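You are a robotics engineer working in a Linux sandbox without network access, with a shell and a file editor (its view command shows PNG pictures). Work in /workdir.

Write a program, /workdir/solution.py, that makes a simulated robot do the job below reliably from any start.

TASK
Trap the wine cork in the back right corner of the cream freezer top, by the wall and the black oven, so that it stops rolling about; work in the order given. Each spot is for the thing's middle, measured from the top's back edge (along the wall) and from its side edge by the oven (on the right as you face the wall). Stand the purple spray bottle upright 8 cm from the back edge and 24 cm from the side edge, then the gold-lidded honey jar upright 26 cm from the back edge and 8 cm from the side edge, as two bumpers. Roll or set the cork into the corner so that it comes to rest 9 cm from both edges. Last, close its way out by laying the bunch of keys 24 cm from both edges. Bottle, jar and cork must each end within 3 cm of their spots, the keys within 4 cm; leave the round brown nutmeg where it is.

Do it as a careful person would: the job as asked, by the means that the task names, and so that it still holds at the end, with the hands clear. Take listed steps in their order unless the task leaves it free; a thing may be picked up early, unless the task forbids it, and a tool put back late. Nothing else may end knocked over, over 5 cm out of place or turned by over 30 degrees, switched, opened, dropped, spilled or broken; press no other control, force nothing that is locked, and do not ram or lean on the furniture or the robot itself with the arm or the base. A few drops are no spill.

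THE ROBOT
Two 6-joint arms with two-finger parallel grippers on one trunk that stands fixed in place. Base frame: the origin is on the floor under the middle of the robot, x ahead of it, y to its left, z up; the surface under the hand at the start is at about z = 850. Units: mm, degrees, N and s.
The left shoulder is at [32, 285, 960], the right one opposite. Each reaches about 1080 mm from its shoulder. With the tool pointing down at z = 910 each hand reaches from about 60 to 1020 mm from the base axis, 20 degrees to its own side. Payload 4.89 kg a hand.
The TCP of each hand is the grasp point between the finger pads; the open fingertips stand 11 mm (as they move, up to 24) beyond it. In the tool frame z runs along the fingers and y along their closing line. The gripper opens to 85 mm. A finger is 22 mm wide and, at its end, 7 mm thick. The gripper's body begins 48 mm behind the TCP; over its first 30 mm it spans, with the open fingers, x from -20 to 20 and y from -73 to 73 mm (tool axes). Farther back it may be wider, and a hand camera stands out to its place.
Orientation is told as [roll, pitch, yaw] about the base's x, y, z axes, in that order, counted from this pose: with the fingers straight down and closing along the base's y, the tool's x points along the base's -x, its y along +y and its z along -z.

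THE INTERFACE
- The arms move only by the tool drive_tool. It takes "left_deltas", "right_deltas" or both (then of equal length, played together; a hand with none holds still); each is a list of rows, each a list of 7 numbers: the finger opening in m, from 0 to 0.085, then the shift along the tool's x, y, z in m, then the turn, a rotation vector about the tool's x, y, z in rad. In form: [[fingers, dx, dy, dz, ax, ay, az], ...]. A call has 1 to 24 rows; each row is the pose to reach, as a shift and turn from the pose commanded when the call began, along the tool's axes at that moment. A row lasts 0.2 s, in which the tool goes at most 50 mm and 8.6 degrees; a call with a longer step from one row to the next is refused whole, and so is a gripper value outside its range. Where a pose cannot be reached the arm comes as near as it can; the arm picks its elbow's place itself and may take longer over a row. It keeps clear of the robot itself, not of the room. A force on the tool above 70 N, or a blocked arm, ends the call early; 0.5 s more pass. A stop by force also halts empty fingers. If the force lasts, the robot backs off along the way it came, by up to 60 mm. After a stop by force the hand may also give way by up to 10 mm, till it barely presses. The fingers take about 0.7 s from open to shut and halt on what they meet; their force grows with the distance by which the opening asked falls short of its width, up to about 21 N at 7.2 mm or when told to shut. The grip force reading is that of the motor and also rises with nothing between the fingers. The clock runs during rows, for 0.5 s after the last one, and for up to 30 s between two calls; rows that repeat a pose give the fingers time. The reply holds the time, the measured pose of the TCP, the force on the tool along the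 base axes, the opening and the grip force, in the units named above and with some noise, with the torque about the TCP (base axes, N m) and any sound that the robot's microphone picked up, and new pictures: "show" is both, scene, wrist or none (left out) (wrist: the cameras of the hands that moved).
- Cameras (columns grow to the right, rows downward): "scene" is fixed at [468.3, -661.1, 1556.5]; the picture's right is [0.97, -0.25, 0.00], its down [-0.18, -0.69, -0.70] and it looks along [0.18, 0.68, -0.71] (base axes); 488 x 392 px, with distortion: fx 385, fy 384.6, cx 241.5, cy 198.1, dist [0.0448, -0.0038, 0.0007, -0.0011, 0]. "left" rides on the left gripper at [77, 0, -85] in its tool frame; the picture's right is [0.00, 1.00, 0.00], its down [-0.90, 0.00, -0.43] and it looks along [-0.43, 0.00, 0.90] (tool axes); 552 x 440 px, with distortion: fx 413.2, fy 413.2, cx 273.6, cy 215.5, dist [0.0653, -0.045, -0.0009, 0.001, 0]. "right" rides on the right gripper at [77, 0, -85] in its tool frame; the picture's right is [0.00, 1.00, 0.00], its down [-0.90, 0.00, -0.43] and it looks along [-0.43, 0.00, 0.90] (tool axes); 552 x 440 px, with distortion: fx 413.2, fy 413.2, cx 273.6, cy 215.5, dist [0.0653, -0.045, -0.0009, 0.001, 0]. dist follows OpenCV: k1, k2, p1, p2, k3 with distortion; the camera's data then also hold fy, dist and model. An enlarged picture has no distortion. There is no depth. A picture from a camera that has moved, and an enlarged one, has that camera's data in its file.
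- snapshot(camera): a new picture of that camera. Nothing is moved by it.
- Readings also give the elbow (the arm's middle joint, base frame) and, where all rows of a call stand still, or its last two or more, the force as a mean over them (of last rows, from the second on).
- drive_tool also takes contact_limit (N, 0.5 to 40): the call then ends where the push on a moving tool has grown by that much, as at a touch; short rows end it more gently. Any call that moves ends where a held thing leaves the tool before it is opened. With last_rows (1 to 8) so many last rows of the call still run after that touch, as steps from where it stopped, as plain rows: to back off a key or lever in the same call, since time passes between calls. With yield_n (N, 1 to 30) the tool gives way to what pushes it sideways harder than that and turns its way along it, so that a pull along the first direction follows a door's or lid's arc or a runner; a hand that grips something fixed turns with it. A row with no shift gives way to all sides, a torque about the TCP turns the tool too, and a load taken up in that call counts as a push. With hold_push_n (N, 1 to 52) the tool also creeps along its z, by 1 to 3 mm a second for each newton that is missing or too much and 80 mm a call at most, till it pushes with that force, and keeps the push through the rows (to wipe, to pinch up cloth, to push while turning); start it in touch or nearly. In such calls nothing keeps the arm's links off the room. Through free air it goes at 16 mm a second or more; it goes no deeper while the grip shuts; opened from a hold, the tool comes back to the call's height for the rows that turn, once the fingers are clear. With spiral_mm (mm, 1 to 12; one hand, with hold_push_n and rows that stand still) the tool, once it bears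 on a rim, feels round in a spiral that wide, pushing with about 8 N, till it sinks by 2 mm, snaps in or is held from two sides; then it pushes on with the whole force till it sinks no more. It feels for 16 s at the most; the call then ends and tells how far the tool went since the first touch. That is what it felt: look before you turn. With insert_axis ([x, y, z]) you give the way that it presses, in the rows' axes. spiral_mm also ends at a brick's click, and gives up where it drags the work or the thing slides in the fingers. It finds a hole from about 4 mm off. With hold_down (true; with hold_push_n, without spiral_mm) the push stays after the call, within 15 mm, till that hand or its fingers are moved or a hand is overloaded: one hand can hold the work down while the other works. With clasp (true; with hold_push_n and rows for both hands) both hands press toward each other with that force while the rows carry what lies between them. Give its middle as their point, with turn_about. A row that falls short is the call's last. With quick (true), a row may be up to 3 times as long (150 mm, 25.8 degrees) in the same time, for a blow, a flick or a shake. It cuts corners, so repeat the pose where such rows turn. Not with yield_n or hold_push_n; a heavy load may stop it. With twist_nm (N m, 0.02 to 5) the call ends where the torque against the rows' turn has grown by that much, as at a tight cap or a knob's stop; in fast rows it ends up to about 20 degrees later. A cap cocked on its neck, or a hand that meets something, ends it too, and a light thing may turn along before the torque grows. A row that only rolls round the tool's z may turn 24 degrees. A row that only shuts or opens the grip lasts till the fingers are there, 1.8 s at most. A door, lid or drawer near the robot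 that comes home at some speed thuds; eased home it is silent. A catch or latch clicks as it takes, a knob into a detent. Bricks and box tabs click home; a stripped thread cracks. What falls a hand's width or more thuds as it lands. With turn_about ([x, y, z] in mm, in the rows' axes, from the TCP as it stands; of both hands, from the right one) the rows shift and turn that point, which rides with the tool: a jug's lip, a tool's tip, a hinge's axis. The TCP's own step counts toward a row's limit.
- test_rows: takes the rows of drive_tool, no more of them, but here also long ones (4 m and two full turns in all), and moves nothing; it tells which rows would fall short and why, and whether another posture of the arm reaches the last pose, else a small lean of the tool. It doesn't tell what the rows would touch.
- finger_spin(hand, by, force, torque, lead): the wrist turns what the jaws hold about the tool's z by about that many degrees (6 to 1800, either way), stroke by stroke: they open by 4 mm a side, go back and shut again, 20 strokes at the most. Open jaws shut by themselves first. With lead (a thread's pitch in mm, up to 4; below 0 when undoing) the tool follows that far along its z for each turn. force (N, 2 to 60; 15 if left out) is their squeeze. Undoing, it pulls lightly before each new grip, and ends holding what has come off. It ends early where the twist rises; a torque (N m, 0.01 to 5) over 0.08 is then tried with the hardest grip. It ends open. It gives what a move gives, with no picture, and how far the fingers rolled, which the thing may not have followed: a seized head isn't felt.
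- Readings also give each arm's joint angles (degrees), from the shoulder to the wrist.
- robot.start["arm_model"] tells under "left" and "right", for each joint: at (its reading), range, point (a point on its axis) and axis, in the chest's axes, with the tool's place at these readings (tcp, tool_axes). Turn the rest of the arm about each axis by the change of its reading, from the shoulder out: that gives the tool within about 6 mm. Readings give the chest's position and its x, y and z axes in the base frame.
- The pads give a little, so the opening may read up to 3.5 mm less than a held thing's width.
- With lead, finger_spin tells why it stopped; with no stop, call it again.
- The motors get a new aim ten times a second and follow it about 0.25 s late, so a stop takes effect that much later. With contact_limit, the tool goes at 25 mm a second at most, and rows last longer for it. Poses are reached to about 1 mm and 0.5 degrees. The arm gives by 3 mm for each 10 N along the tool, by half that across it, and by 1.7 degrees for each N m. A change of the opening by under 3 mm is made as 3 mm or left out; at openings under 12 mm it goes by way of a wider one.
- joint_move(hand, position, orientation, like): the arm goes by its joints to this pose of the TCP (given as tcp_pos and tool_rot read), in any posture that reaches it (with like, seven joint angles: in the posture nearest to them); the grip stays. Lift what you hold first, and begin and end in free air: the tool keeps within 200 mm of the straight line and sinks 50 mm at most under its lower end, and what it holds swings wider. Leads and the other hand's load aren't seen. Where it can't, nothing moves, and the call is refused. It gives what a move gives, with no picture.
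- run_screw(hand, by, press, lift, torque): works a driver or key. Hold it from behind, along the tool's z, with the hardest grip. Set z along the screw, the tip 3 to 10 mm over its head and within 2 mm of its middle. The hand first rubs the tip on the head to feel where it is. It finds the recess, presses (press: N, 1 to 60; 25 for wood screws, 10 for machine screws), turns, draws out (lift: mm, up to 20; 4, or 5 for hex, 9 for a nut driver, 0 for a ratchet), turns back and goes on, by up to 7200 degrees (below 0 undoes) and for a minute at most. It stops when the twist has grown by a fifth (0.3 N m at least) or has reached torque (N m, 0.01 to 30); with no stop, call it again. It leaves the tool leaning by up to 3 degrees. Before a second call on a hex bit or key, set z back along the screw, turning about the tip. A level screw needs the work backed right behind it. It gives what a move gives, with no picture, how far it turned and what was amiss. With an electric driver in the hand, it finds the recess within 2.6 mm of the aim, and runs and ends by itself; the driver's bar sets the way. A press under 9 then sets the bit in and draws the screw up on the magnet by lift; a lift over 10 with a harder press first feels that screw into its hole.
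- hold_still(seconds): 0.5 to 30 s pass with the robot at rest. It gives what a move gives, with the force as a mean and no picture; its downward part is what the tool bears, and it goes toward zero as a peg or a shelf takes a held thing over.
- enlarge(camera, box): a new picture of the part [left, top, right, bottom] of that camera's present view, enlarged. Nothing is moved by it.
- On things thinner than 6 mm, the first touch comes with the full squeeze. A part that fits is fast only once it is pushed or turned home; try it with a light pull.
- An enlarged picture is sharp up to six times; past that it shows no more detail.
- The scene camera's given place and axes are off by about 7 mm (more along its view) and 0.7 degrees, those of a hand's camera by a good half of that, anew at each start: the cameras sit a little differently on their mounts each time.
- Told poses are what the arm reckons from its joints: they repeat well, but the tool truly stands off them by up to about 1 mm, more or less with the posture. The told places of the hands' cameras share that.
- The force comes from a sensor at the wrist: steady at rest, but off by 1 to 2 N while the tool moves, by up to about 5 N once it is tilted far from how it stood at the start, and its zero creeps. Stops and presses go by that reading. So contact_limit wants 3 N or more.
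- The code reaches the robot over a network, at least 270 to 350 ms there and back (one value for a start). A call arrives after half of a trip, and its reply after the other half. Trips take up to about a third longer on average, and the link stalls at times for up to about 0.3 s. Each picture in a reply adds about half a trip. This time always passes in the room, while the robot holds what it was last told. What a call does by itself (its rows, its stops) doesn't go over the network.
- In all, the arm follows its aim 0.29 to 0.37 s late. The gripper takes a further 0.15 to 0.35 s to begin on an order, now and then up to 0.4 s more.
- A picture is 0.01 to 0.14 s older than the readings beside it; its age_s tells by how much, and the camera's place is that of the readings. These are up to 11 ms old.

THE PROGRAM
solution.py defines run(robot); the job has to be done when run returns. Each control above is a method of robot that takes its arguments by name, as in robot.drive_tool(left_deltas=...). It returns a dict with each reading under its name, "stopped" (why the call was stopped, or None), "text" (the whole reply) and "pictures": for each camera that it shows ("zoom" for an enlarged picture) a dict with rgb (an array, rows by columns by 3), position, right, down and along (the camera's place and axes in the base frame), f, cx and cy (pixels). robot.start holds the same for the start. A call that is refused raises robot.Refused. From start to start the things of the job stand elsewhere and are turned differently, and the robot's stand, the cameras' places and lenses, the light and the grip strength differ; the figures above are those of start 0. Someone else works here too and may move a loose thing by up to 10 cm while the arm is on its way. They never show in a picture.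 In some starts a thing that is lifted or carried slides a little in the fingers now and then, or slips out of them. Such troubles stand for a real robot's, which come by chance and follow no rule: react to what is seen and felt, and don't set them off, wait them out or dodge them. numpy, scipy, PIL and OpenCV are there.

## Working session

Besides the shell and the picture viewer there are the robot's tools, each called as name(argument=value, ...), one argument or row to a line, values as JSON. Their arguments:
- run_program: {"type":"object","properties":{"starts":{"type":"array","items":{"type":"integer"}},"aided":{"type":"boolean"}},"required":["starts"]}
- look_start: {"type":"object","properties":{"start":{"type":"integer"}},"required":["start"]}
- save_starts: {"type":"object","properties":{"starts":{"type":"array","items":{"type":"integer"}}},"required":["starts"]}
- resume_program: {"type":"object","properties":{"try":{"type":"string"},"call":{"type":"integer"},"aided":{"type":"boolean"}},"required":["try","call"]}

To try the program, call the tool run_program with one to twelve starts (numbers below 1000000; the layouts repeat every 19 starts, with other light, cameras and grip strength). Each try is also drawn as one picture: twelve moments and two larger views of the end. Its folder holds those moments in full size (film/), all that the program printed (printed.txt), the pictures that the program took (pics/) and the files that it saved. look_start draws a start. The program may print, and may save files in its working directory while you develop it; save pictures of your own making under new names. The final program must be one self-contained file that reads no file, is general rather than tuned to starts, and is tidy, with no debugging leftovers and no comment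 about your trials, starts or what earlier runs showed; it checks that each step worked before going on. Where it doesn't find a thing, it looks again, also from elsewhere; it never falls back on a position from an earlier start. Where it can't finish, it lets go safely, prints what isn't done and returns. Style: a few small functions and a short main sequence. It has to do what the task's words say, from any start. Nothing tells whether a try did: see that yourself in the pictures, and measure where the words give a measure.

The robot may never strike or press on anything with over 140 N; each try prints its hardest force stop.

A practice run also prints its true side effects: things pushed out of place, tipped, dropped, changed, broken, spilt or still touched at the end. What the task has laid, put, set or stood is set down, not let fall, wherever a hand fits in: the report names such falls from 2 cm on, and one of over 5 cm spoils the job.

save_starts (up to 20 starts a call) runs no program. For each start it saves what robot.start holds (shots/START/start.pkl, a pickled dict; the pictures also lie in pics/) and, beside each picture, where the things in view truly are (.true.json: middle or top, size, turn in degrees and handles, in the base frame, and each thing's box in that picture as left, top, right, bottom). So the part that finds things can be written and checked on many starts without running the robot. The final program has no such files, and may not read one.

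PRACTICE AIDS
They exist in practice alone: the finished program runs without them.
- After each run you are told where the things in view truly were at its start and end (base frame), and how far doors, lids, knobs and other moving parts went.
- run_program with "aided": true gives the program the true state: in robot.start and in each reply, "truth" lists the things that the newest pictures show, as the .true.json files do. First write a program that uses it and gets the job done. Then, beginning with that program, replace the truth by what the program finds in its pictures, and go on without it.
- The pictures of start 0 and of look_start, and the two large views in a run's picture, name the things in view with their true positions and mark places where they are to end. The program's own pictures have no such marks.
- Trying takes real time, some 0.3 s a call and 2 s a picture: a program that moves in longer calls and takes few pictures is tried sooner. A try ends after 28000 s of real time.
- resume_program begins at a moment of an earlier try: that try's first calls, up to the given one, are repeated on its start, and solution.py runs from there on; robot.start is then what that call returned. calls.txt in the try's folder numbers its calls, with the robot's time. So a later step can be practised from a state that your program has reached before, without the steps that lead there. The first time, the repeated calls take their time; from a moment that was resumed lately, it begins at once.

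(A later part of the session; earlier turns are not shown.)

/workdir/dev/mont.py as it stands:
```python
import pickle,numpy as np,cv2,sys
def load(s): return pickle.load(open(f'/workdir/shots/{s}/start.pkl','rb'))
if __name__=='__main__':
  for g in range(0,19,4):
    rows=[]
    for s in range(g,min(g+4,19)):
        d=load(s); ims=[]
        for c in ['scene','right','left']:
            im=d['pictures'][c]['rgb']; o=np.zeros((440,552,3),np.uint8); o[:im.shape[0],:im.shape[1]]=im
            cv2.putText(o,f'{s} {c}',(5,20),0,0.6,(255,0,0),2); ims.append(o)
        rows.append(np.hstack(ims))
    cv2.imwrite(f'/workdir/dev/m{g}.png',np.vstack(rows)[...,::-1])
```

View /workdir/dev/m0.png

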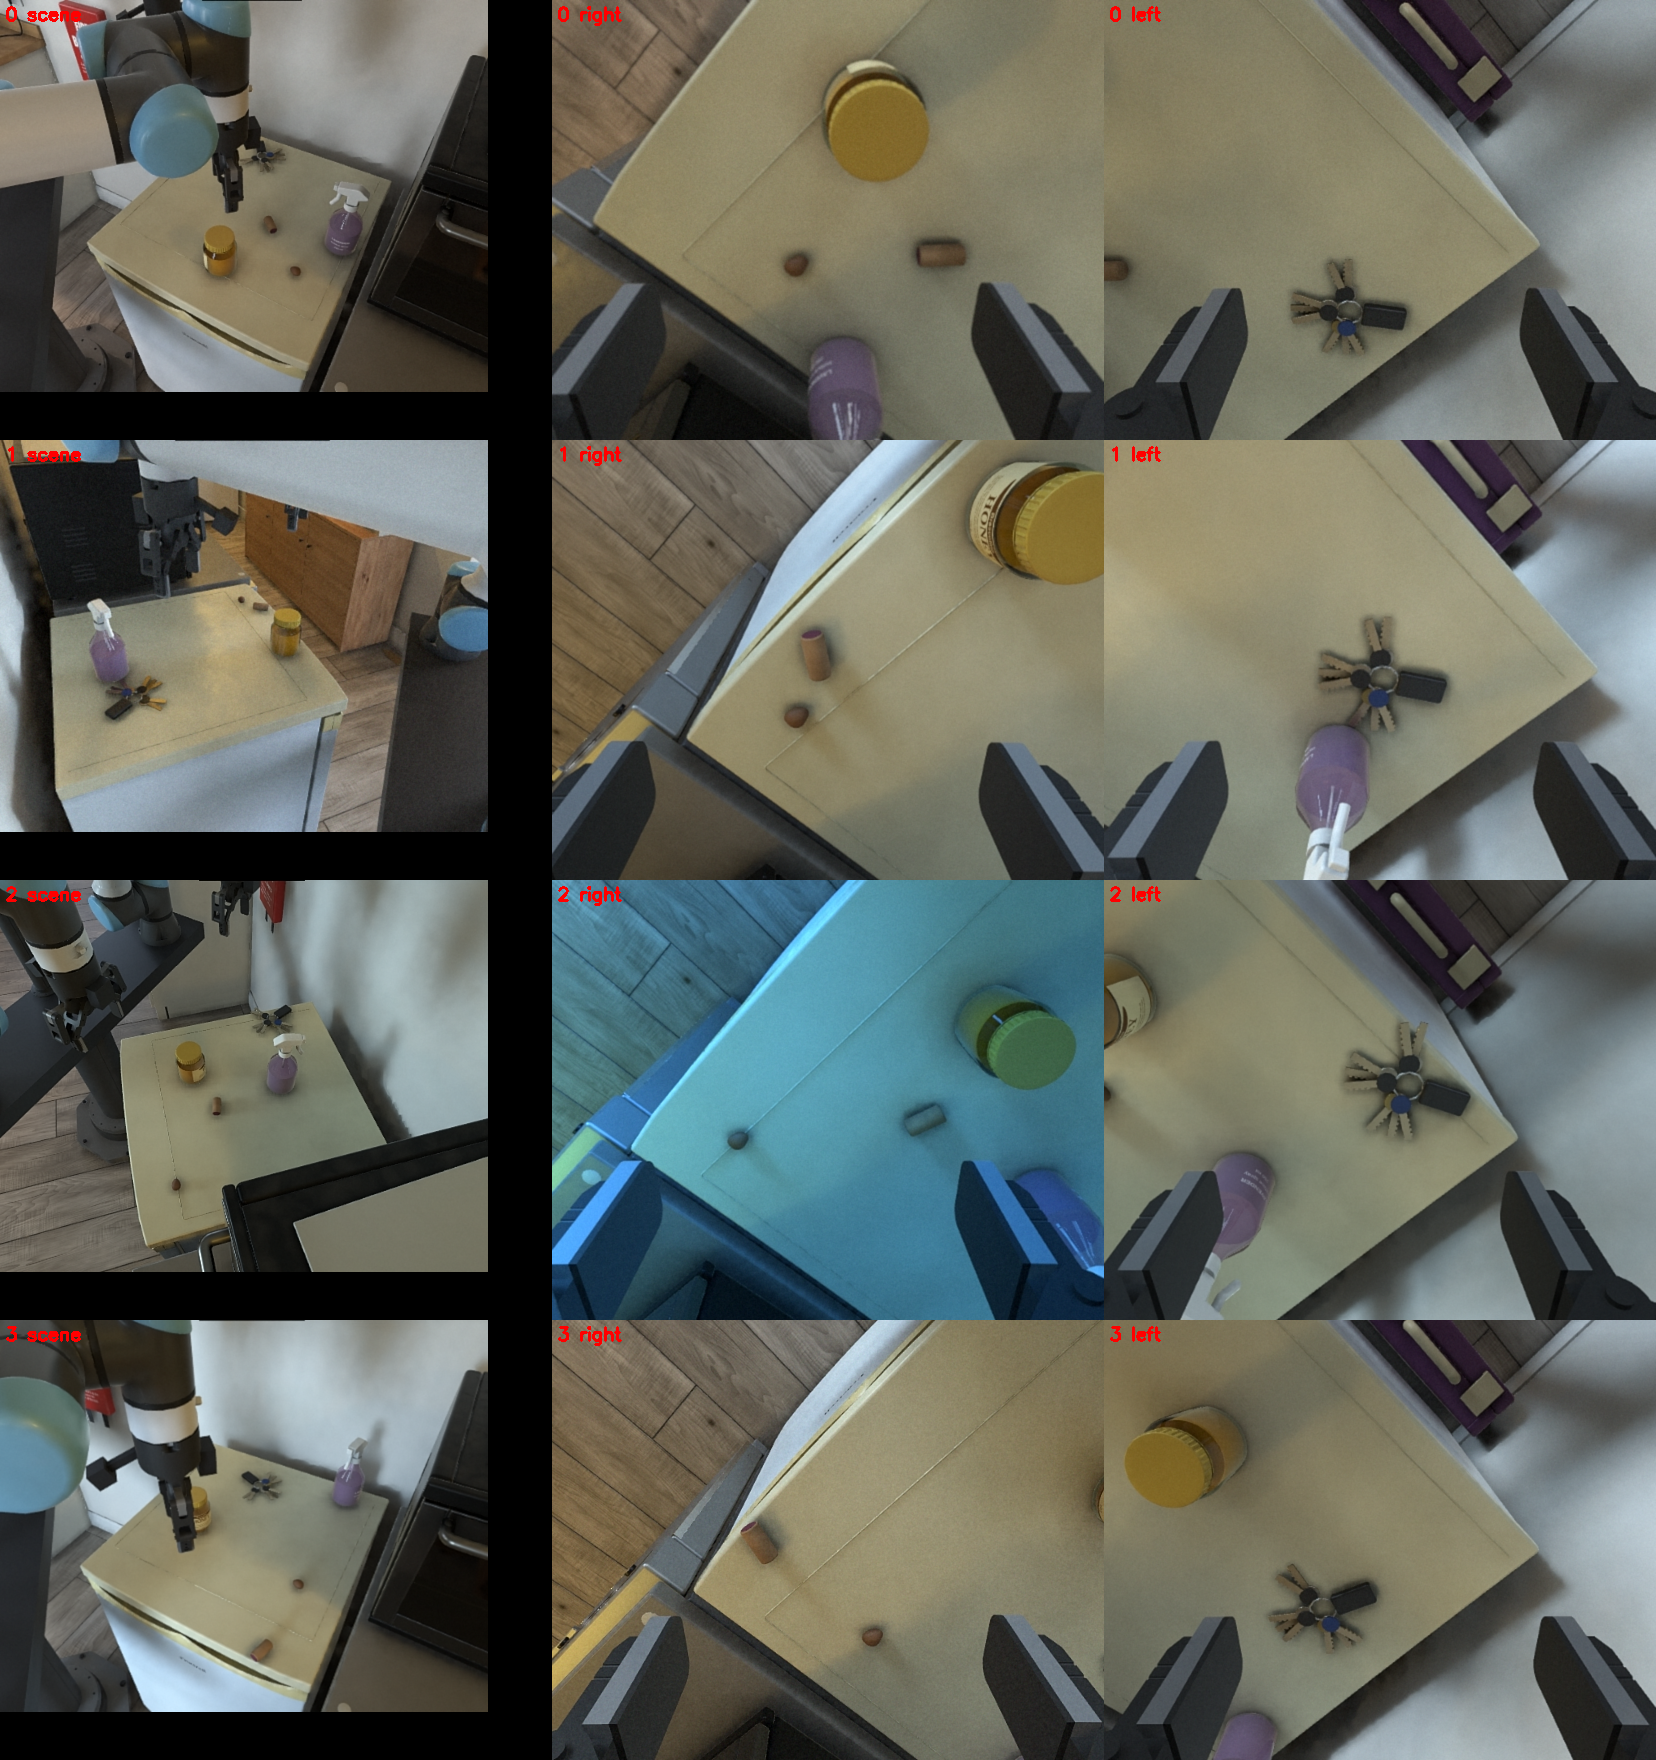

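View /workdir/dev/m4.png

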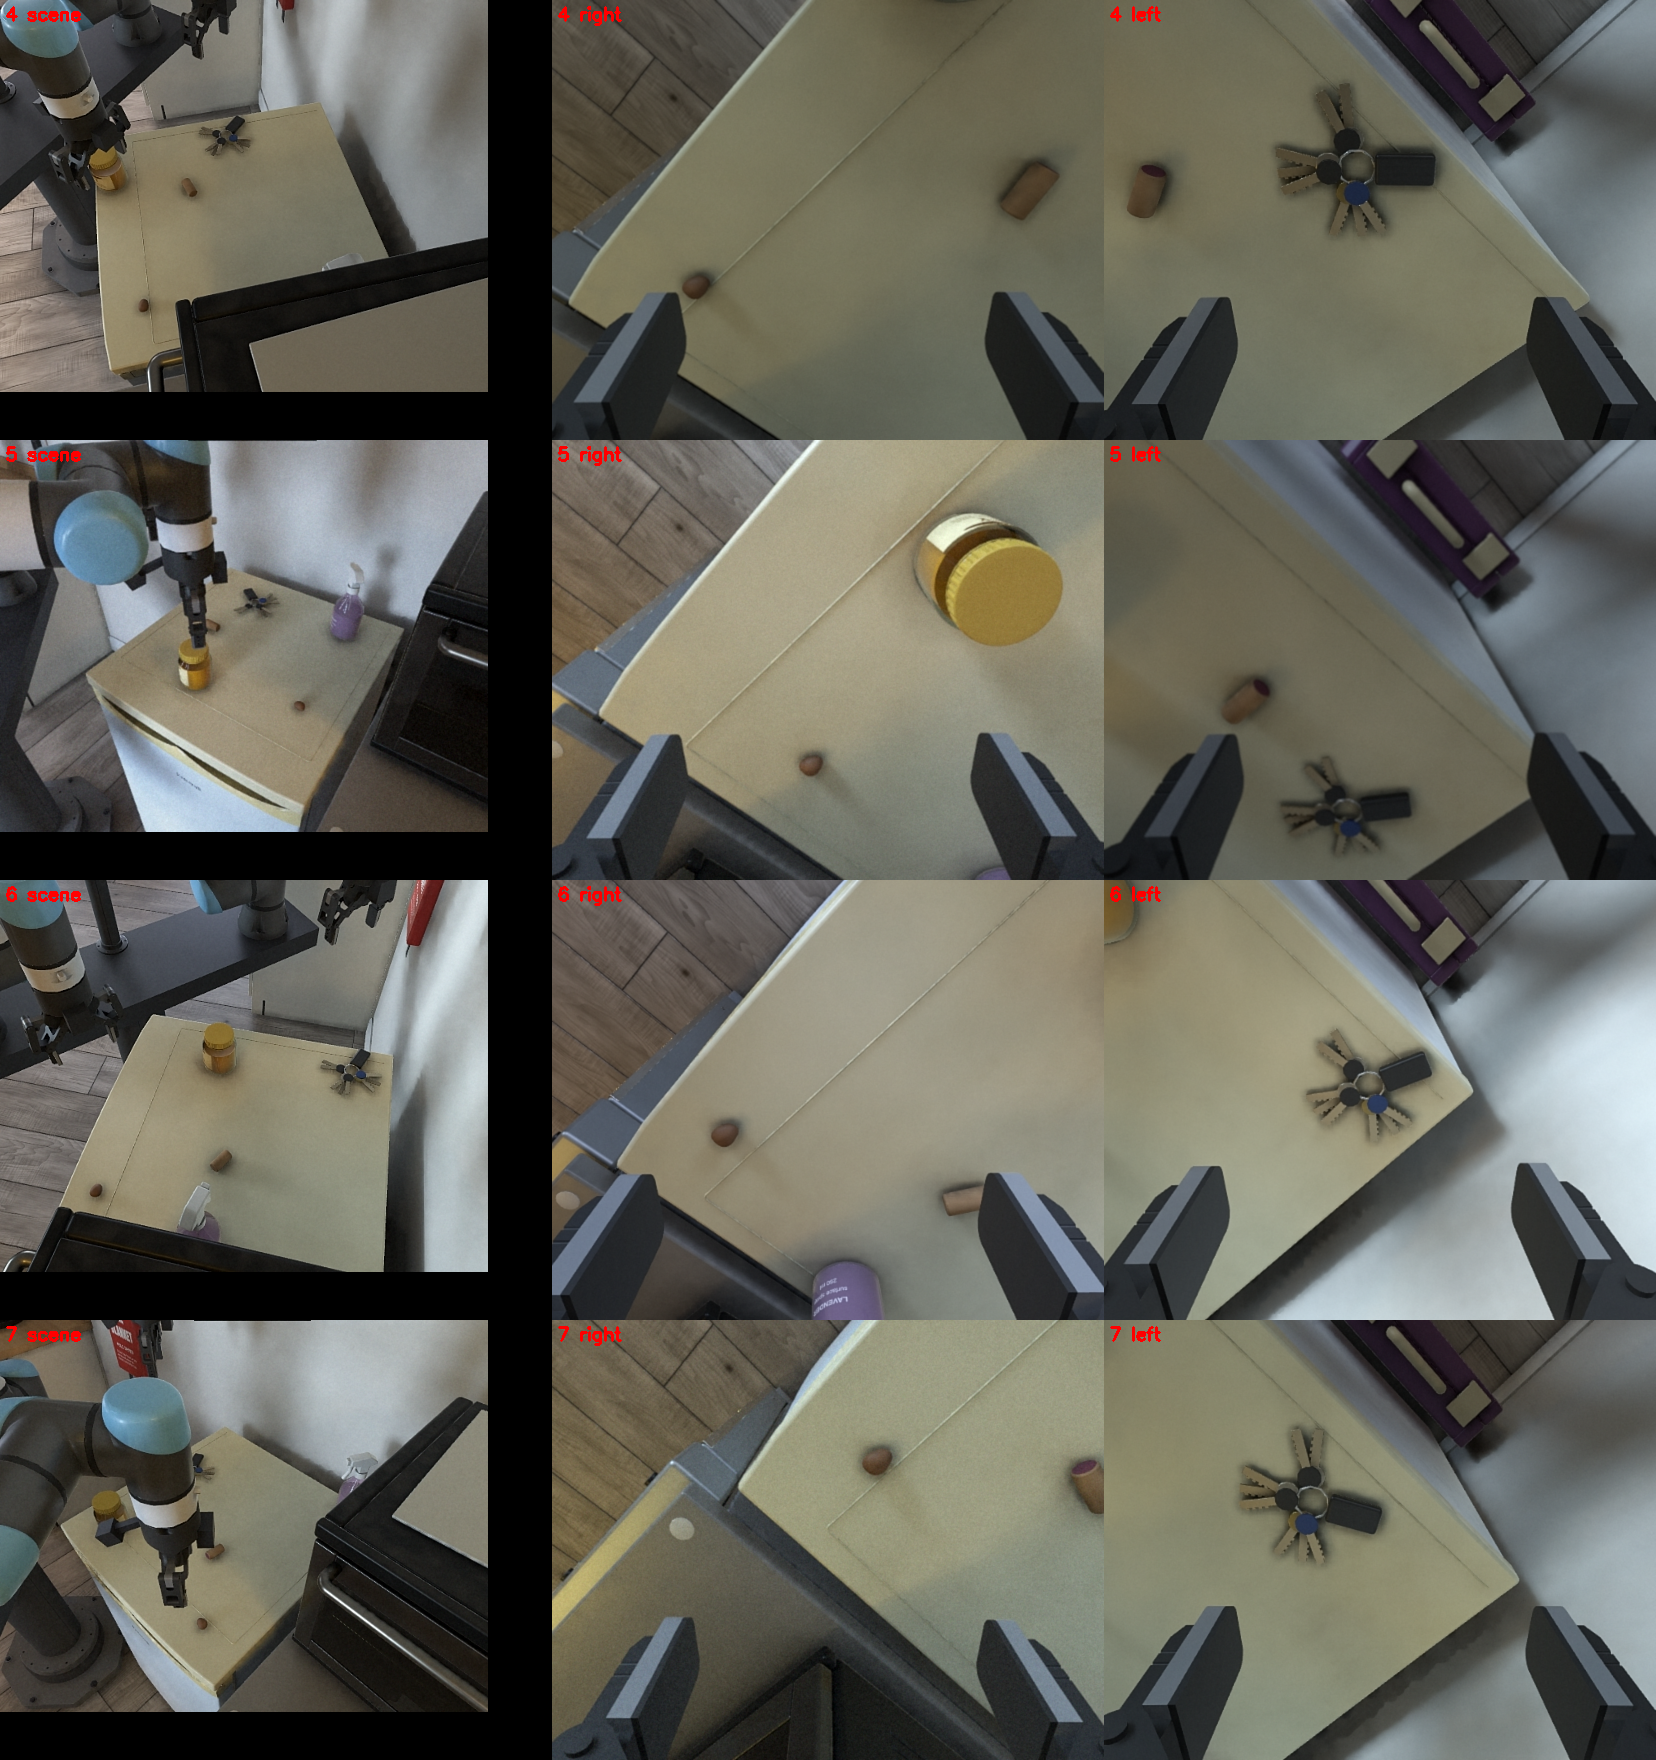

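```bash
cd /workdir; cat > dev/truth.py <<'E'
import json,numpy as np
from mont import load
def truth(s):
    T={}
    for c in ['scene','right','left']:
        for t in json.load(open(f'/workdir/shots/{s}/pics/000_{c}.true.json'))['things']:
            T.setdefault(t['name'],t)
    return T
if __name__=='__main__':
  for s in range(19):
    T=truth(s); d=load(s)
    print('---',s,'L',d['left_tcp_pos'],'R',d['right_tcp_pos'],'cam',d['pictures']['scene']['position'], d['pictures']['scene']['f'],d['pictures']['left']['f'])
    for n,t in T.items():
        if 'door key' in n: continue
        print('   ',n,t.get('centre',t.get('top')),t.get('size'),t.get('yaw'),t.get('tilt'),t.get('foot_top_z'))
    print('    nkeys',sum('door key' in n for n in T))
E
cd dev; python3 truth.py
```

```text
--- 0 L [527.6, 187.8, 1148.9] R [560.1, -218.1, 1121.1] cam [ 468.3 -661.1 1556.5] 385.0 413.2
    spray bottle [830.0, -195.0, 943.0] [79.0, 74.0, 185.0] -38.0 0 [850.0, 1035.0]
    freezer top [661.0, -39.0, 850.0] [520.0, 500.0] -135.0 None None
    honey jar [553.0, -182.0, 900.0] [72.0, 72.0, 100.0] -147.0 0 [850.0, 950.0]
    cork [692.0, -106.0, 860.0] [21.0, 42.0, 21.0] 2.0 0 [850.0, 871.0]
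    key bunch [755.0, 177.0, 856.0] [85.0, 37.0, 12.0] -99.0 0 [850.0, 862.0]
    spray trigger [806.0, -177.0, 991.0] None None None None
    nutmeg [704.0, -244.0, 858.0] [20.0, 25.0, 17.0] -135.0 2 [849.0, 867.0]
    nkeys 8
--- 1 L [544.3, 134.7, 1155.1] R [476.5, -294.8, 1121.0] cam [ 240.   615.5 1438.3] 399.5 413.2
    spray bottle [765.0, 90.0, 943.0] [79.0, 74.0, 185.0] -26.0 0 [850.0, 1035.0]
    freezer top [661.0, -39.0, 850.0] [520.0, 500.0] -135.0 None None
    honey jar [442.0, -149.0, 900.0] [72.0, 72.0, 100.0] 11.0 0 [850.0, 950.0]
    cork [562.0, -301.0, 860.0] [21.0, 42.0, 21.0] -79.0 0 [850.0, 871.0]
    key bunch [680.0, 162.0, 856.0] [85.0, 37.0, 12.0] -102.0 0 [850.0, 862.0]
    spray trigger [739.0, 102.0, 991.0] None None None None
    nutmeg [628.0, -320.0, 858.0] [20.0, 25.0, 17.0] -135.0 2 [849.0, 867.0]
    nkeys 8
--- 2 L [536.5, 160.3, 1160.8] R [503.6, -245.8, 1175.4] cam [ 945.4 -519.8 1692. ] 387.1 413.2
    spray bottle [757.0, 14.0, 943.0] [79.0, 74.0, 185.0] -144.0 0 [850.0, 1035.0]
    freezer top [697.0, -74.0, 850.0] [520.0, 500.0] -135.0 None None
    honey jar [542.0, -77.0, 900.0] [72.0, 72.0, 100.0] 126.0 0 [850.0, 950.0]
    cork [651.0, -132.0, 860.0] [21.0, 42.0, 21.0] 30.0 0 [850.0, 871.0]
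    key bunch [643.0, 222.0, 856.0] [85.0, 37.0, 12.0] -110.0 0 [850.0, 862.0]
    spray trigger [780.0, 31.0, 991.0] None None None None
    nutmeg [678.0, -341.0, 858.0] [20.0, 25.0, 17.0] -135.0 2 [849.0, 867.0]
    nkeys 8
--- 3 L [529.3, 185.3, 1181.6] R [484.7, -281.9, 1163.4] cam [ 459.8 -671.4 1544.5] 387.1 413.2
    spray bottle [946.0, 1.0, 943.0] [79.0, 74.0, 185.0] 31.0 0 [850.0, 1035.0]
    freezer top [661.0, -39.0, 850.0] [520.0, 500.0] -135.0 None None
    honey jar [545.0, 15.0, 900.0] [72.0, 72.0, 100.0] 16.0 0 [850.0, 950.0]
    cork [595.0, -353.0, 860.0] [21.0, 42.0, 21.0] -62.0 0 [850.0, 871.0]
    key bunch [734.0, 136.0, 856.0] [85.0, 37.0, 12.0] -67.0 0 [850.0, 862.0]
    nutmeg [718.0, -230.0, 858.0] [20.0, 25.0, 17.0] -135.0 2 [849.0, 867.0]
    nkeys 8
--- 4 L [528.5, 186.9, 1103.0] R [537.3, -159.3, 1076.0] cam [1010.4 -433.1 1700.8] 453.5 413.2
    spray bottle [970.0, -78.0, 943.0] [79.0, 74.0, 185.0] 53.0 0 [850.0, 1035.0]
    freezer top [697.0, -4.0, 850.0] [520.0, 500.0] -135.0 None None
    honey jar [419.0, -82.0, 900.0] [72.0, 72.0, 100.0] -29.0 0 [850.0, 950.0]
    cork [583.0, -8.0, 860.0] [21.0, 42.0, 21.0] -118.0 0 [850.0, 871.0]
    key bunch [563.0, 192.0, 856.0] [85.0, 37.0, 12.0] -91.0 0 [850.0, 862.0]
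    nutmeg [671.0, -276.0, 858.0] [20.0, 25.0, 17.0] -135.0 2 [849.0, 867.0]
    nkeys 8
--- 5 L [530.1, 181.6, 1084.8] R [588.7, -217.1, 1094.2] cam [ 570.6 -718.1 1500.3] 390.9 413.2
    spray bottle [973.0, -13.0, 943.0] [79.0, 74.0, 185.0] -97.0 0 [850.0, 1035.0]
    freezer top [732.0, -39.0, 850.0] [520.0, 500.0] -135.0 None None
    honey jar [585.0, -112.0, 900.0] [72.0, 72.0, 100.0] -118.0 0 [850.0, 950.0]
    cork [643.0, 64.0, 860.0] [21.0, 42.0, 21.0] -138.0 0 [850.0, 871.0]
    key bunch [774.0, 171.0, 856.0] [85.0, 37.0, 12.0] -82.0 0 [850.0, 862.0]
    nutmeg [786.0, -233.0, 858.0] [20.0, 25.0, 17.0] -135.0 2 [849.0, 867.0]
    nkeys 8
--- 6 L [560.3, 255.8, 1161.3] R [506.1, -240.3, 1096.3] cam [1079.1 -308.  1702.7] 488.5 413.2
    spray bottle [810.0, -214.0, 943.0] [79.0, 74.0, 185.0] -56.0 0 [850.0, 1035.0]
    freezer top [661.0, -39.0, 850.0] [520.0, 500.0] -135.0 None None
    honey jar [482.0, 20.0, 900.0] [72.0, 72.0, 100.0] -55.0 0 [850.0, 950.0]
    cork [693.0, -105.0, 860.0] [21.0, 42.0, 21.0] -164.0 0 [850.0, 871.0]
    key bunch [647.0, 272.0, 856.0] [85.0, 37.0, 12.0] -68.0 0 [850.0, 862.0]
    nutmeg [621.0, -327.0, 858.0] [20.0, 25.0, 17.0] -135.0 2 [849.0, 867.0]
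    nkeys 8
--- 7 L [517.3, 215.5, 1132.5] R [625.0, -353.4, 1099.9] cam [ 711.9 -668.8 1583.8] 389.5 413.2
    spray bottle [989.0, -10.0, 943.0] [79.0, 74.0, 185.0] 9.0 0 [850.0, 1035.0]
    freezer top [661.0, -39.0, 850.0] [520.0, 500.0] -135.0 None None
    honey jar [407.0, -54.0, 900.0] [72.0, 72.0, 100.0] -16.0 0 [850.0, 950.0]
    cork [653.0, -139.0, 860.0] [21.0, 42.0, 21.0] -53.0 0 [850.0, 871.0]
    key bunch [585.0, 174.0, 856.0] [85.0, 37.0, 12.0] -107.0 0 [850.0, 862.0]
    nutmeg [632.0, -315.0, 858.0] [20.0, 25.0, 17.0] -135.0 2 [849.0, 867.0]
    dishwasher power button [679.0, -540.0, 768.0] None None None None
    oven door [975.0, -520.0, 1052.0] None None None None
    nkeys 8
--- 8 L [511.9, 227.8, 1149.7] R [542.5, -270.3, 1099.0] cam [ 859.8 -544.6 1665.6] 369.6 413.2
    spray bottle [847.0, -57.0, 943.0] [79.0, 74.0, 185.0] 113.0 0 [850.0, 1035.0]
    freezer top [661.0, -39.0, 850.0] [520.0, 500.0] -135.0 None None
    honey jar [617.0, -127.0, 900.0] [72.0, 72.0, 100.0] 1.0 0 [850.0, 950.0]
    cork [537.0, -39.0, 860.0] [21.0, 42.0, 21.0] -42.0 0 [850.0, 871.0]
    key bunch [507.0, 122.0, 856.0] [85.0, 37.0, 12.0] -94.0 0 [850.0, 862.0]
    nutmeg [643.0, -305.0, 858.0] [20.0, 25.0, 17.0] -135.0 2 [849.0, 867.0]
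    spray trigger [858.0, -84.0, 991.0] None None None None
    dishwasher power button [679.0, -540.0, 768.0] None None None None
    nkeys 8
--- 9 L [521.3, 205.5, 1161.0] R [584.4, -294.1, 1086.3] cam [ 866.8 -709.5 1569.7] 365.6 413.2
    spray bottle [796.0, -97.0, 943.0] [79.0, 74.0, 185.0] -49.0 0 [850.0, 1035.0]
    freezer top [661.0, -109.0, 850.0] [520.0, 500.0] -135.0 None None
    honey jar [392.0, -114.0, 900.0] [72.0, 72.0, 100.0] -67.0 0 [850.0, 950.0]
    cork [596.0, -182.0, 860.0] [21.0, 42.0, 21.0] -135.0 0 [850.0, 871.0]
    key bunch [642.0, 128.0, 856.0] [85.0, 37.0, 12.0] -94.0 0 [850.0, 862.0]
    nutmeg [616.0, -403.0, 858.0] [20.0, 25.0, 17.0] -135.0 2 [849.0, 867.0]
    spray trigger [777.0, -75.0, 991.0] None None None None
    nkeys 8
--- 10 L [536.5, 163.1, 1165.1] R [521.7, -202.8, 1161.7] cam [ 733.4 -655.  1597.8] 390.4 413.2
    spray bottle [843.0, -184.0, 943.0] [79.0, 74.0, 185.0] -119.0 0 [850.0, 1035.0]
    freezer top [732.0, -39.0, 850.0] [520.0, 500.0] -135.0 None None
    honey jar [557.0, 81.0, 900.0] [72.0, 72.0, 100.0] 31.0 0 [850.0, 950.0]
    cork [660.0, -249.0, 860.0] [21.0, 42.0, 21.0] -42.0 0 [850.0, 871.0]
    key bunch [623.0, 191.0, 856.0] [85.0, 37.0, 12.0] -90.0 0 [850.0, 862.0]
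    nutmeg [724.0, -294.0, 858.0] [20.0, 25.0, 17.0] -135.0 2 [849.0, 867.0]
    nkeys 8
--- 11 L [527.6, 189.8, 1129.7] R [531.1, -179.7, 1122.0] cam [ 555.5 -759.6 1430.2] 400.6 413.2
    spray bottle [857.0, -74.0, 943.0] [79.0, 74.0, 185.0] 75.0 0 [850.0, 1035.0]
    freezer top [732.0, -39.0, 850.0] [520.0, 500.0] -135.0 None None
    honey jar [482.0, 52.0, 900.0] [72.0, 72.0, 100.0] 74.0 0 [850.0, 950.0]
    cork [750.0, 60.0, 860.0] [21.0, 42.0, 21.0] 178.0 0 [850.0, 871.0]
    key bunch [684.0, 195.0, 856.0] [85.0, 37.0, 12.0] -72.0 0 [850.0, 862.0]
    spray trigger [850.0, -102.0, 991.0] None None None None
    nutmeg [799.0, -220.0, 858.0] [20.0, 25.0, 17.0] -135.0 2 [849.0, 867.0]
    nkeys 8
--- 12 L [513.9, 223.7, 1126.5] R [510.7, -230.8, 1174.8] cam [ 728.9 -647.  1598.4] 396.5 413.2
    spray bottle [658.0, -125.0, 943.0] [79.0, 74.0, 185.0] 148.0 0 [850.0, 1035.0]
    freezer top [661.0, -39.0, 850.0] [520.0, 500.0] -135.0 None None
    honey jar [465.0, -37.0, 900.0] [72.0, 72.0, 100.0] 30.0 0 [850.0, 950.0]
    cork [400.0, -141.0, 860.0] [21.0, 42.0, 21.0] -84.0 0 [850.0, 871.0]
    key bunch [681.0, 184.0, 856.0] [85.0, 37.0, 12.0] -82.0 0 [850.0, 862.0]
    spray trigger [683.0, -140.0, 991.0] None None None None
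    nutmeg [620.0, -328.0, 858.0] [20.0, 25.0, 17.0] -135.0 2 [849.0, 867.0]
    nkeys 8
--- 13 L [595.8, 239.0, 1118.6] R [652.2, -250.5, 1089.9] cam [ 579.2  -91.6 1864.7] 458.7 413.2
    spray bottle [677.0, -49.0, 943.0] [79.0, 74.0, 185.0] -2.0 0 [850.0, 1035.0]
    freezer top [661.0, -39.0, 850.0] [520.0, 500.0] -135.0 None None
    honey jar [502.0, -81.0, 900.0] [72.0, 72.0, 100.0] -3.0 0 [850.0, 950.0]
    cork [532.0, 45.0, 860.0] [21.0, 42.0, 21.0] 131.0 0 [850.0, 871.0]
    key bunch [576.0, 197.0, 856.0] [85.0, 37.0, 12.0] -76.0 0 [850.0, 862.0]
    nutmeg [626.0, -230.0, 858.0] [20.0, 25.0, 17.0] -135.0 2 [849.0, 867.0]
    oven door [975.0, -520.0, 1052.0] None None None None
    nkeys 8
--- 14 L [539.1, 153.1, 1087.4] R [538.0, -298.2, 1119.1] cam [1286.4 -443.9 1985.4] 523.4 413.2
    spray bottle [780.0, -128.0, 943.0] [79.0, 74.0, 185.0] -72.0 0 [850.0, 1035.0]
    freezer top [697.0, -74.0, 850.0] [520.0, 500.0] -135.0 None None
    honey jar [589.0, -296.0, 900.0] [72.0, 72.0, 100.0] -45.0 0 [850.0, 950.0]
    cork [534.0, -221.0, 860.0] [21.0, 42.0, 21.0] 7.0 0 [850.0, 871.0]
    key bunch [581.0, 14.0, 856.0] [85.0, 37.0, 12.0] -75.0 0 [850.0, 862.0]
    nutmeg [732.0, -335.0, 858.0] [20.0, 25.0, 17.0] -135.0 2 [849.0, 867.0]
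    nkeys 8
--- 15 L [576.4, 298.0, 1165.8] R [634.5, -231.5, 1091.8] cam [ 282.5  332.7 1707.1] 429.7 413.2
    spray bottle [940.0, -61.0, 943.0] [79.0, 74.0, 185.0] -53.0 0 [850.0, 1035.0]
    freezer top [661.0, -39.0, 850.0] [520.0, 500.0] -135.0 None None
    honey jar [394.0, 15.0, 900.0] [72.0, 72.0, 100.0] 35.0 0 [850.0, 950.0]
    cork [679.0, -10.0, 860.0] [21.0, 42.0, 21.0] 90.0 0 [850.0, 871.0]
    key bunch [524.0, 164.0, 856.0] [85.0, 37.0, 12.0] -70.0 0 [850.0, 862.0]
    nutmeg [700.0, -303.0, 858.0] [20.0, 25.0, 17.0] -135.0 2 [849.0, 867.0]
    spray trigger [923.0, -38.0, 991.0] None None None None
    oven door [975.0, -520.0, 1052.0] None None None None
    nkeys 8
--- 16 L [518.5, 213.2, 1152.7] R [526.5, -192.7, 1114.9] cam [ 747.4 -590.9 1623.7] 383.0 413.2
    spray bottle [976.0, -23.0, 943.0] [79.0, 74.0, 185.0] -147.0 0 [850.0, 1035.0]
    freezer top [697.0, -4.0, 850.0] [520.0, 500.0] -135.0 None None
    honey jar [559.0, -149.0, 900.0] [72.0, 72.0, 100.0] 147.0 0 [850.0, 950.0]
    cork [708.0, -163.0, 860.0] [21.0, 42.0, 21.0] 178.0 0 [850.0, 871.0]
    key bunch [722.0, 211.0, 856.0] [85.0, 37.0, 12.0] -105.0 0 [850.0, 862.0]
    nutmeg [736.0, -269.0, 858.0] [20.0, 25.0, 17.0] -135.0 2 [849.0, 867.0]
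    nkeys 8
--- 17 L [509.3, 234.0, 1166.8] R [489.9, -272.7, 1113.1] cam [ 820.6 -585.1 1636. ] 358.8 413.2
    spray bottle [741.0, 4.0, 943.0] [79.0, 74.0, 185.0] -85.0 0 [850.0, 1035.0]
    freezer top [661.0, -39.0, 850.0] [520.0, 500.0] -135.0 None None
    honey jar [347.0, -30.0, 900.0] [72.0, 72.0, 100.0] -170.0 0 [850.0, 950.0]
    cork [420.0, -178.0, 860.0] [21.0, 42.0, 21.0] 94.0 0 [850.0, 871.0]
    key bunch [708.0, 190.0, 856.0] [85.0, 37.0, 12.0] -91.0 0 [850.0, 862.0]
    nutmeg [711.0, -237.0, 858.0] [20.0, 25.0, 17.0] -135.0 2 [849.0, 867.0]
    nkeys 8
--- 18 L [536.4, 159.9, 1181.1] R [520.6, -208.4, 1169.3] cam [ 666.9 -674.9 1619. ] 416.8 413.2
    spray bottle [770.0, 66.0, 943.0] [79.0, 74.0, 185.0] 65.0 0 [850.0, 1035.0]
    freezer top [661.0, -39.0, 850.0] [520.0, 500.0] -135.0 None None
    honey jar [523.0, -156.0, 900.0] [72.0, 72.0, 100.0] -45.0 0 [850.0, 950.0]
    cork [751.0, -163.0, 860.0] [21.0, 42.0, 21.0] -148.0 0 [850.0, 871.0]
    key bunch [590.0, 234.0, 856.0] [85.0, 37.0, 12.0] -81.0 0 [850.0, 862.0]
    spray trigger [757.0, 39.0, 991.0] None None None None
    nutmeg [644.0, -247.0, 858.0] [20.0, 25.0, 17.0] -135.0 2 [849.0, 867.0]
    nkeys 8
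```

```bash
cd /workdir; python3 - <<'E'
import sys; sys.path.insert(0,'dev')
from mont import *
ims=[]
for s in range(8,19):
    d=load(s); r=[]
    for c in ['scene','right','left']:
        im=d['pictures'][c]['rgb']; o=np.zeros((440,552,3),np.uint8); o[:im.shape[0],:im.shape[1]]=im
        cv2.putText(o,f'{s} {c}',(5,30),0,1,(255,0,0),2); r.append(cv2.resize(o,(331,264),interpolation=cv2.INTER_AREA))
    ims.append(np.hstack(r))
ims.append(ims[-1]*0)
cv2.imwrite('dev/mm.png',np.hstack([np.vstack(ims[:6]),np.vstack(ims[6:])])[...,::-1])
E
```

```text
(no output)
```

View /workdir/dev/mm.png

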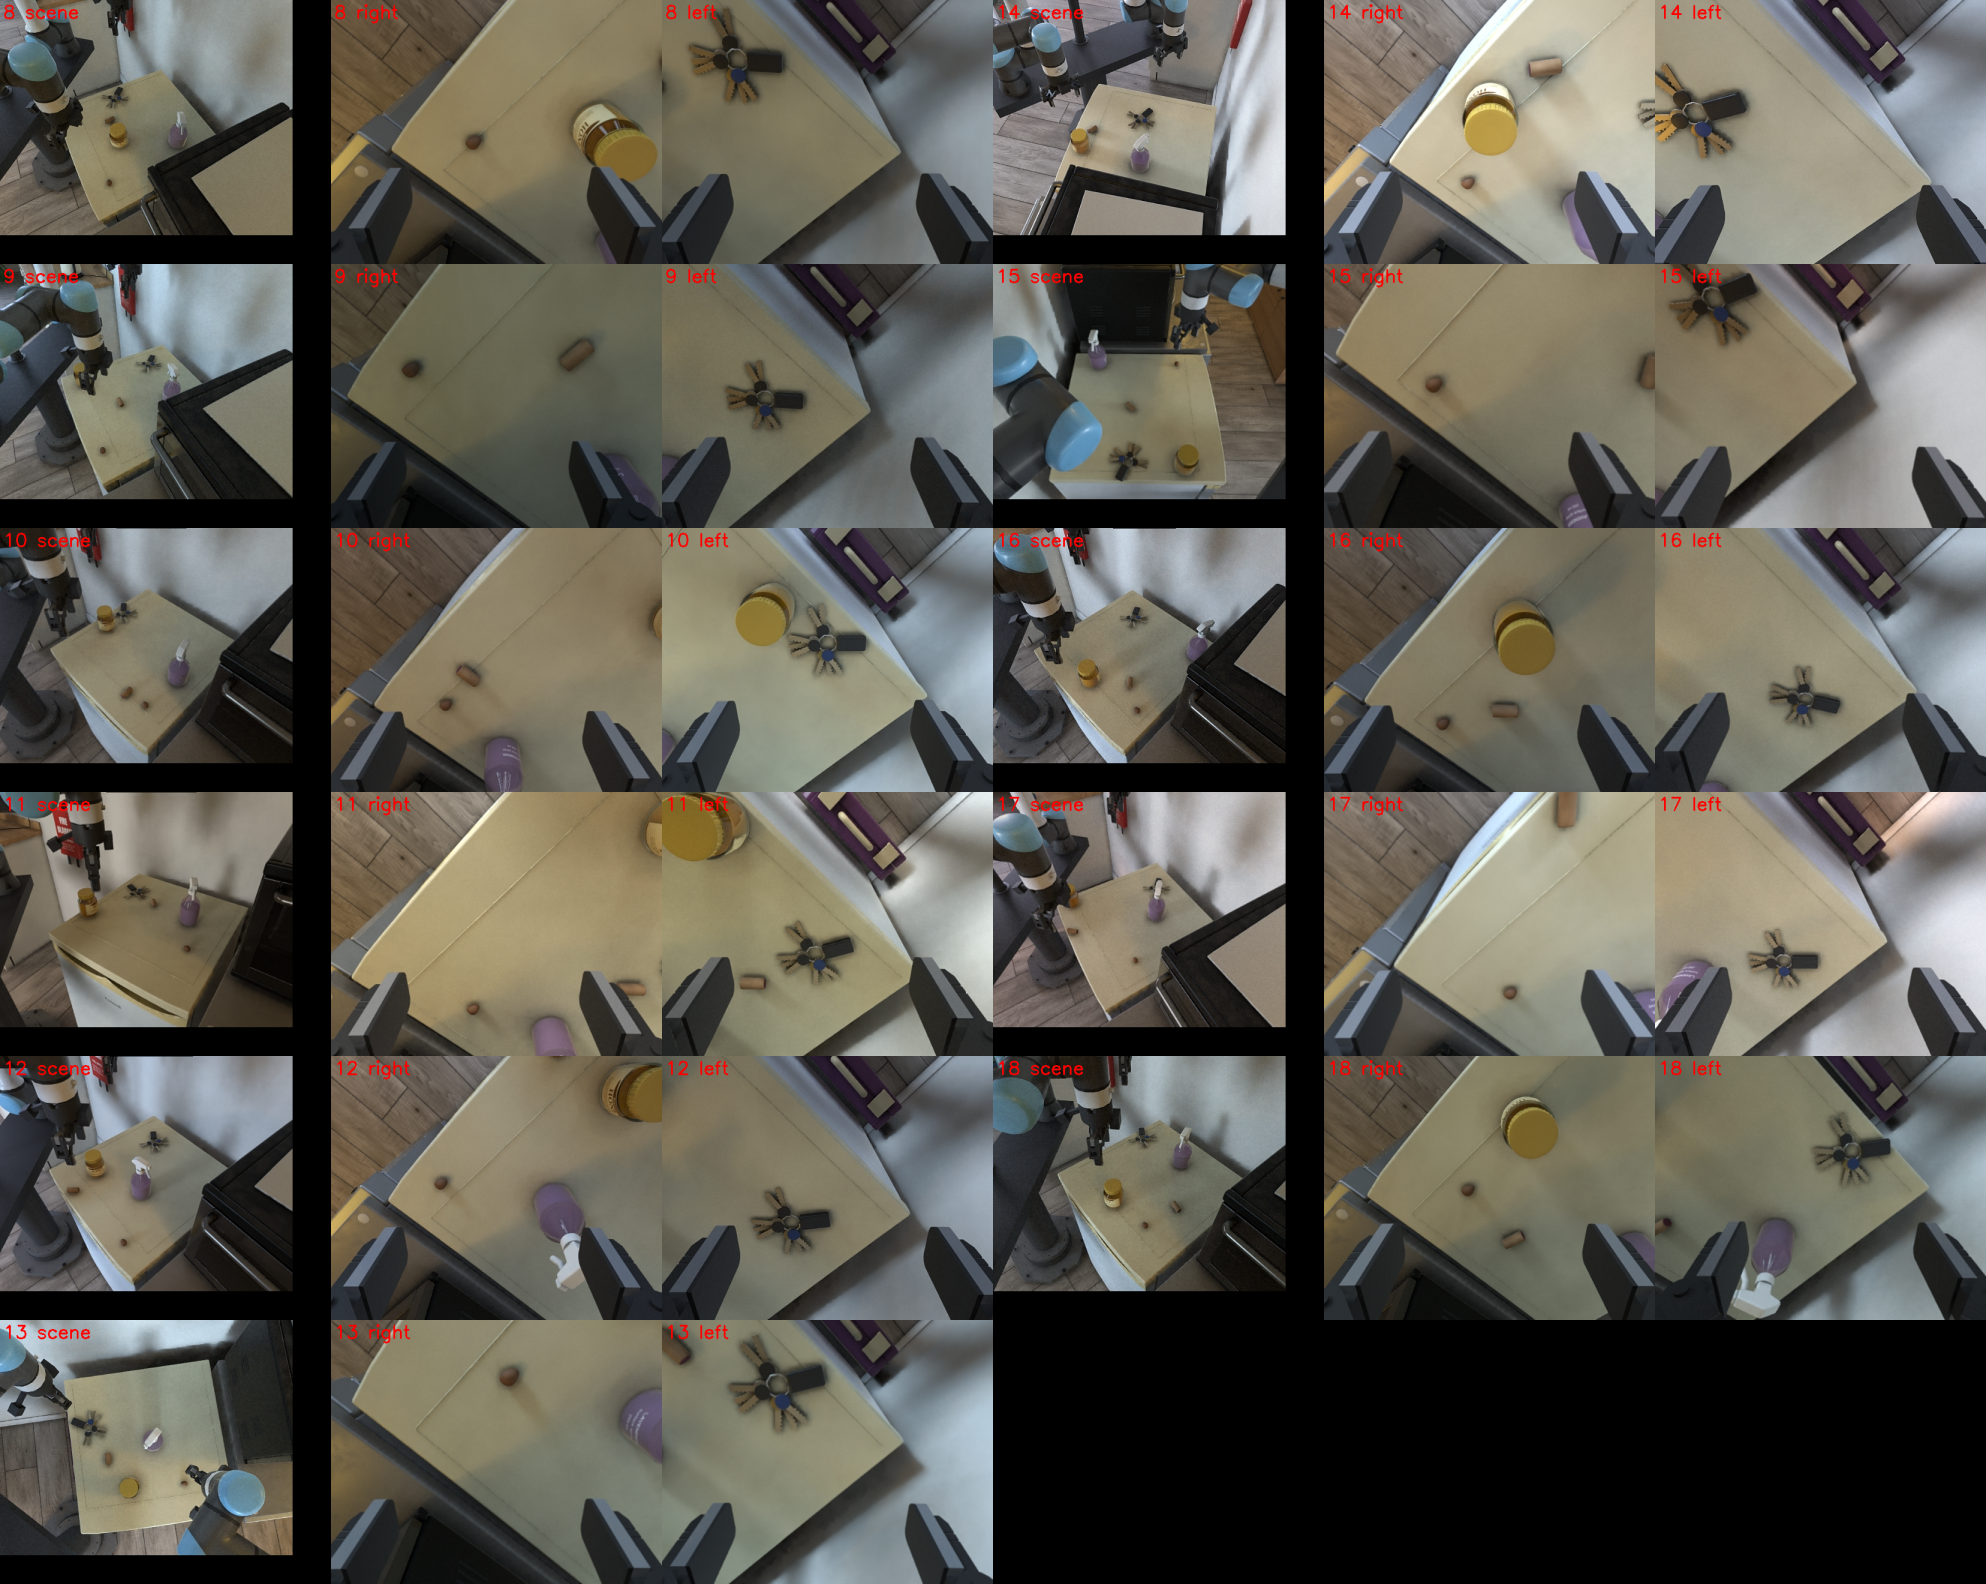

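```bash
cd /workdir; cat > dev/base.py <<'E'
import numpy as np, cv2
from scipy.spatial.transform import Rotation as Rot, Slerp
DOWN=np.diag([-1.,1,-1])
def pose_of(r,h): return np.array(r[h+'_tcp_pos'],float), Rot.from_euler('xyz',r[h+'_tool_rot'],degrees=True).as_matrix()@DOWN
def Rz(a): return Rot.from_euler('z',a,degrees=True).as_matrix()
def Ry(a): return Rot.from_euler('y',a,degrees=True).as_matrix()
def tool(yaw,tilt=0,head=0): return Rz(head)@Ry(-tilt)@Rz(yaw-head)@DOWN
class Arm:
    def __init__(s,robot,h):
        s.robot,s.h=robot,h; s.p,s.R=pose_of(robot.start,h); s.g=0.085
    def go(s,p,R=None,g=None,step=40,turn=7,**kw):
        R=s.R if R is None else R; p=np.array(p,float)
        if g is not None: s.g=g
        rv=Rot.from_matrix(s.R.T@R).as_rotvec()
        n=max(1,int(np.ceil(max(np.linalg.norm(p-s.p)/step,np.degrees(np.linalg.norm(rv))/turn))))
        P=[(s.p+(p-s.p)*k/n,s.R@Rot.from_rotvec(rv*k/n).as_matrix()) for k in range(1,n+1)]
        for i in range(0,n,24):
            rows=[[s.g,*(s.R.T@(a-s.p)/1000),*Rot.from_matrix(s.R.T@b).as_rotvec()] for a,b in P[i:i+24]]
            r=s.robot.drive_tool(**{s.h+'_deltas':rows},**kw)
            s.p,s.R=P[i:i+24][-1]
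        a,b=pose_of(r,s.h)
        print(s.h,'go',np.round(p,1),'err',np.round(a-p,1),np.round(np.degrees(Rot.from_matrix(b.T@R).magnitude()),2),r['stopped'],r[s.h+'_joint angles'],r[s.h+'_wrist_force'],r[s.h+'_grip_width'],r[s.h+'_finger_force'],'t',r['time'])
        return r
E
cat dev/base.py > solution.py; cat >> solution.py <<'E'
def run(robot):
    L,R=Arm(robot,'left'),Arm(robot,'right')
    L.go([560,200,1250]); L.go([330,330,1250])
    r=R.go([600,-200,1300],show='both'); print(r['text']); print(r.keys())
    R.go([600,-60,1300],show='wrist')
    R.go([720,-40,1300],tool(0,0),show='wrist')
    R.go([720,-40,1300],tool(-45,20,-45),show='wrist')
    R.go([650,-100,1300],tool(-45,45,-45),show='wrist')
    R.go([650,-100,1300],tool(45,30,45),show='wrist')
    R.go([620,-49,1150],tool(0,0),show='wrist')
    robot.enlarge(camera='right',box=[150,200,400,440])
    R.go([560,-49,1100],tool(0,20,0),show='wrist')
    R.go([677,-190,1100],tool(90,0,90))
    R.go([677,-190,1040],tool(90,35,90),show='wrist')
    R.go([677,-190,1150],tool(90,0,90))
    R.go([500,-150,1150],tool(0,0))
    L.go([450,250,1150],tool(-90,0))
    L.go([450,250,1200],tool(-90,50,-90),show='both')
    R.go([500,-150,1150],tool(90,0))
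    robot.snapshot(camera='left')
    R.go([500,-150,1150],tool(90,0),g=0.02)
    R.go([500,-150,1150],tool(90,0),show='wrist')
    robot.snapshot(camera='left')
E
```

```text
(no output)
```

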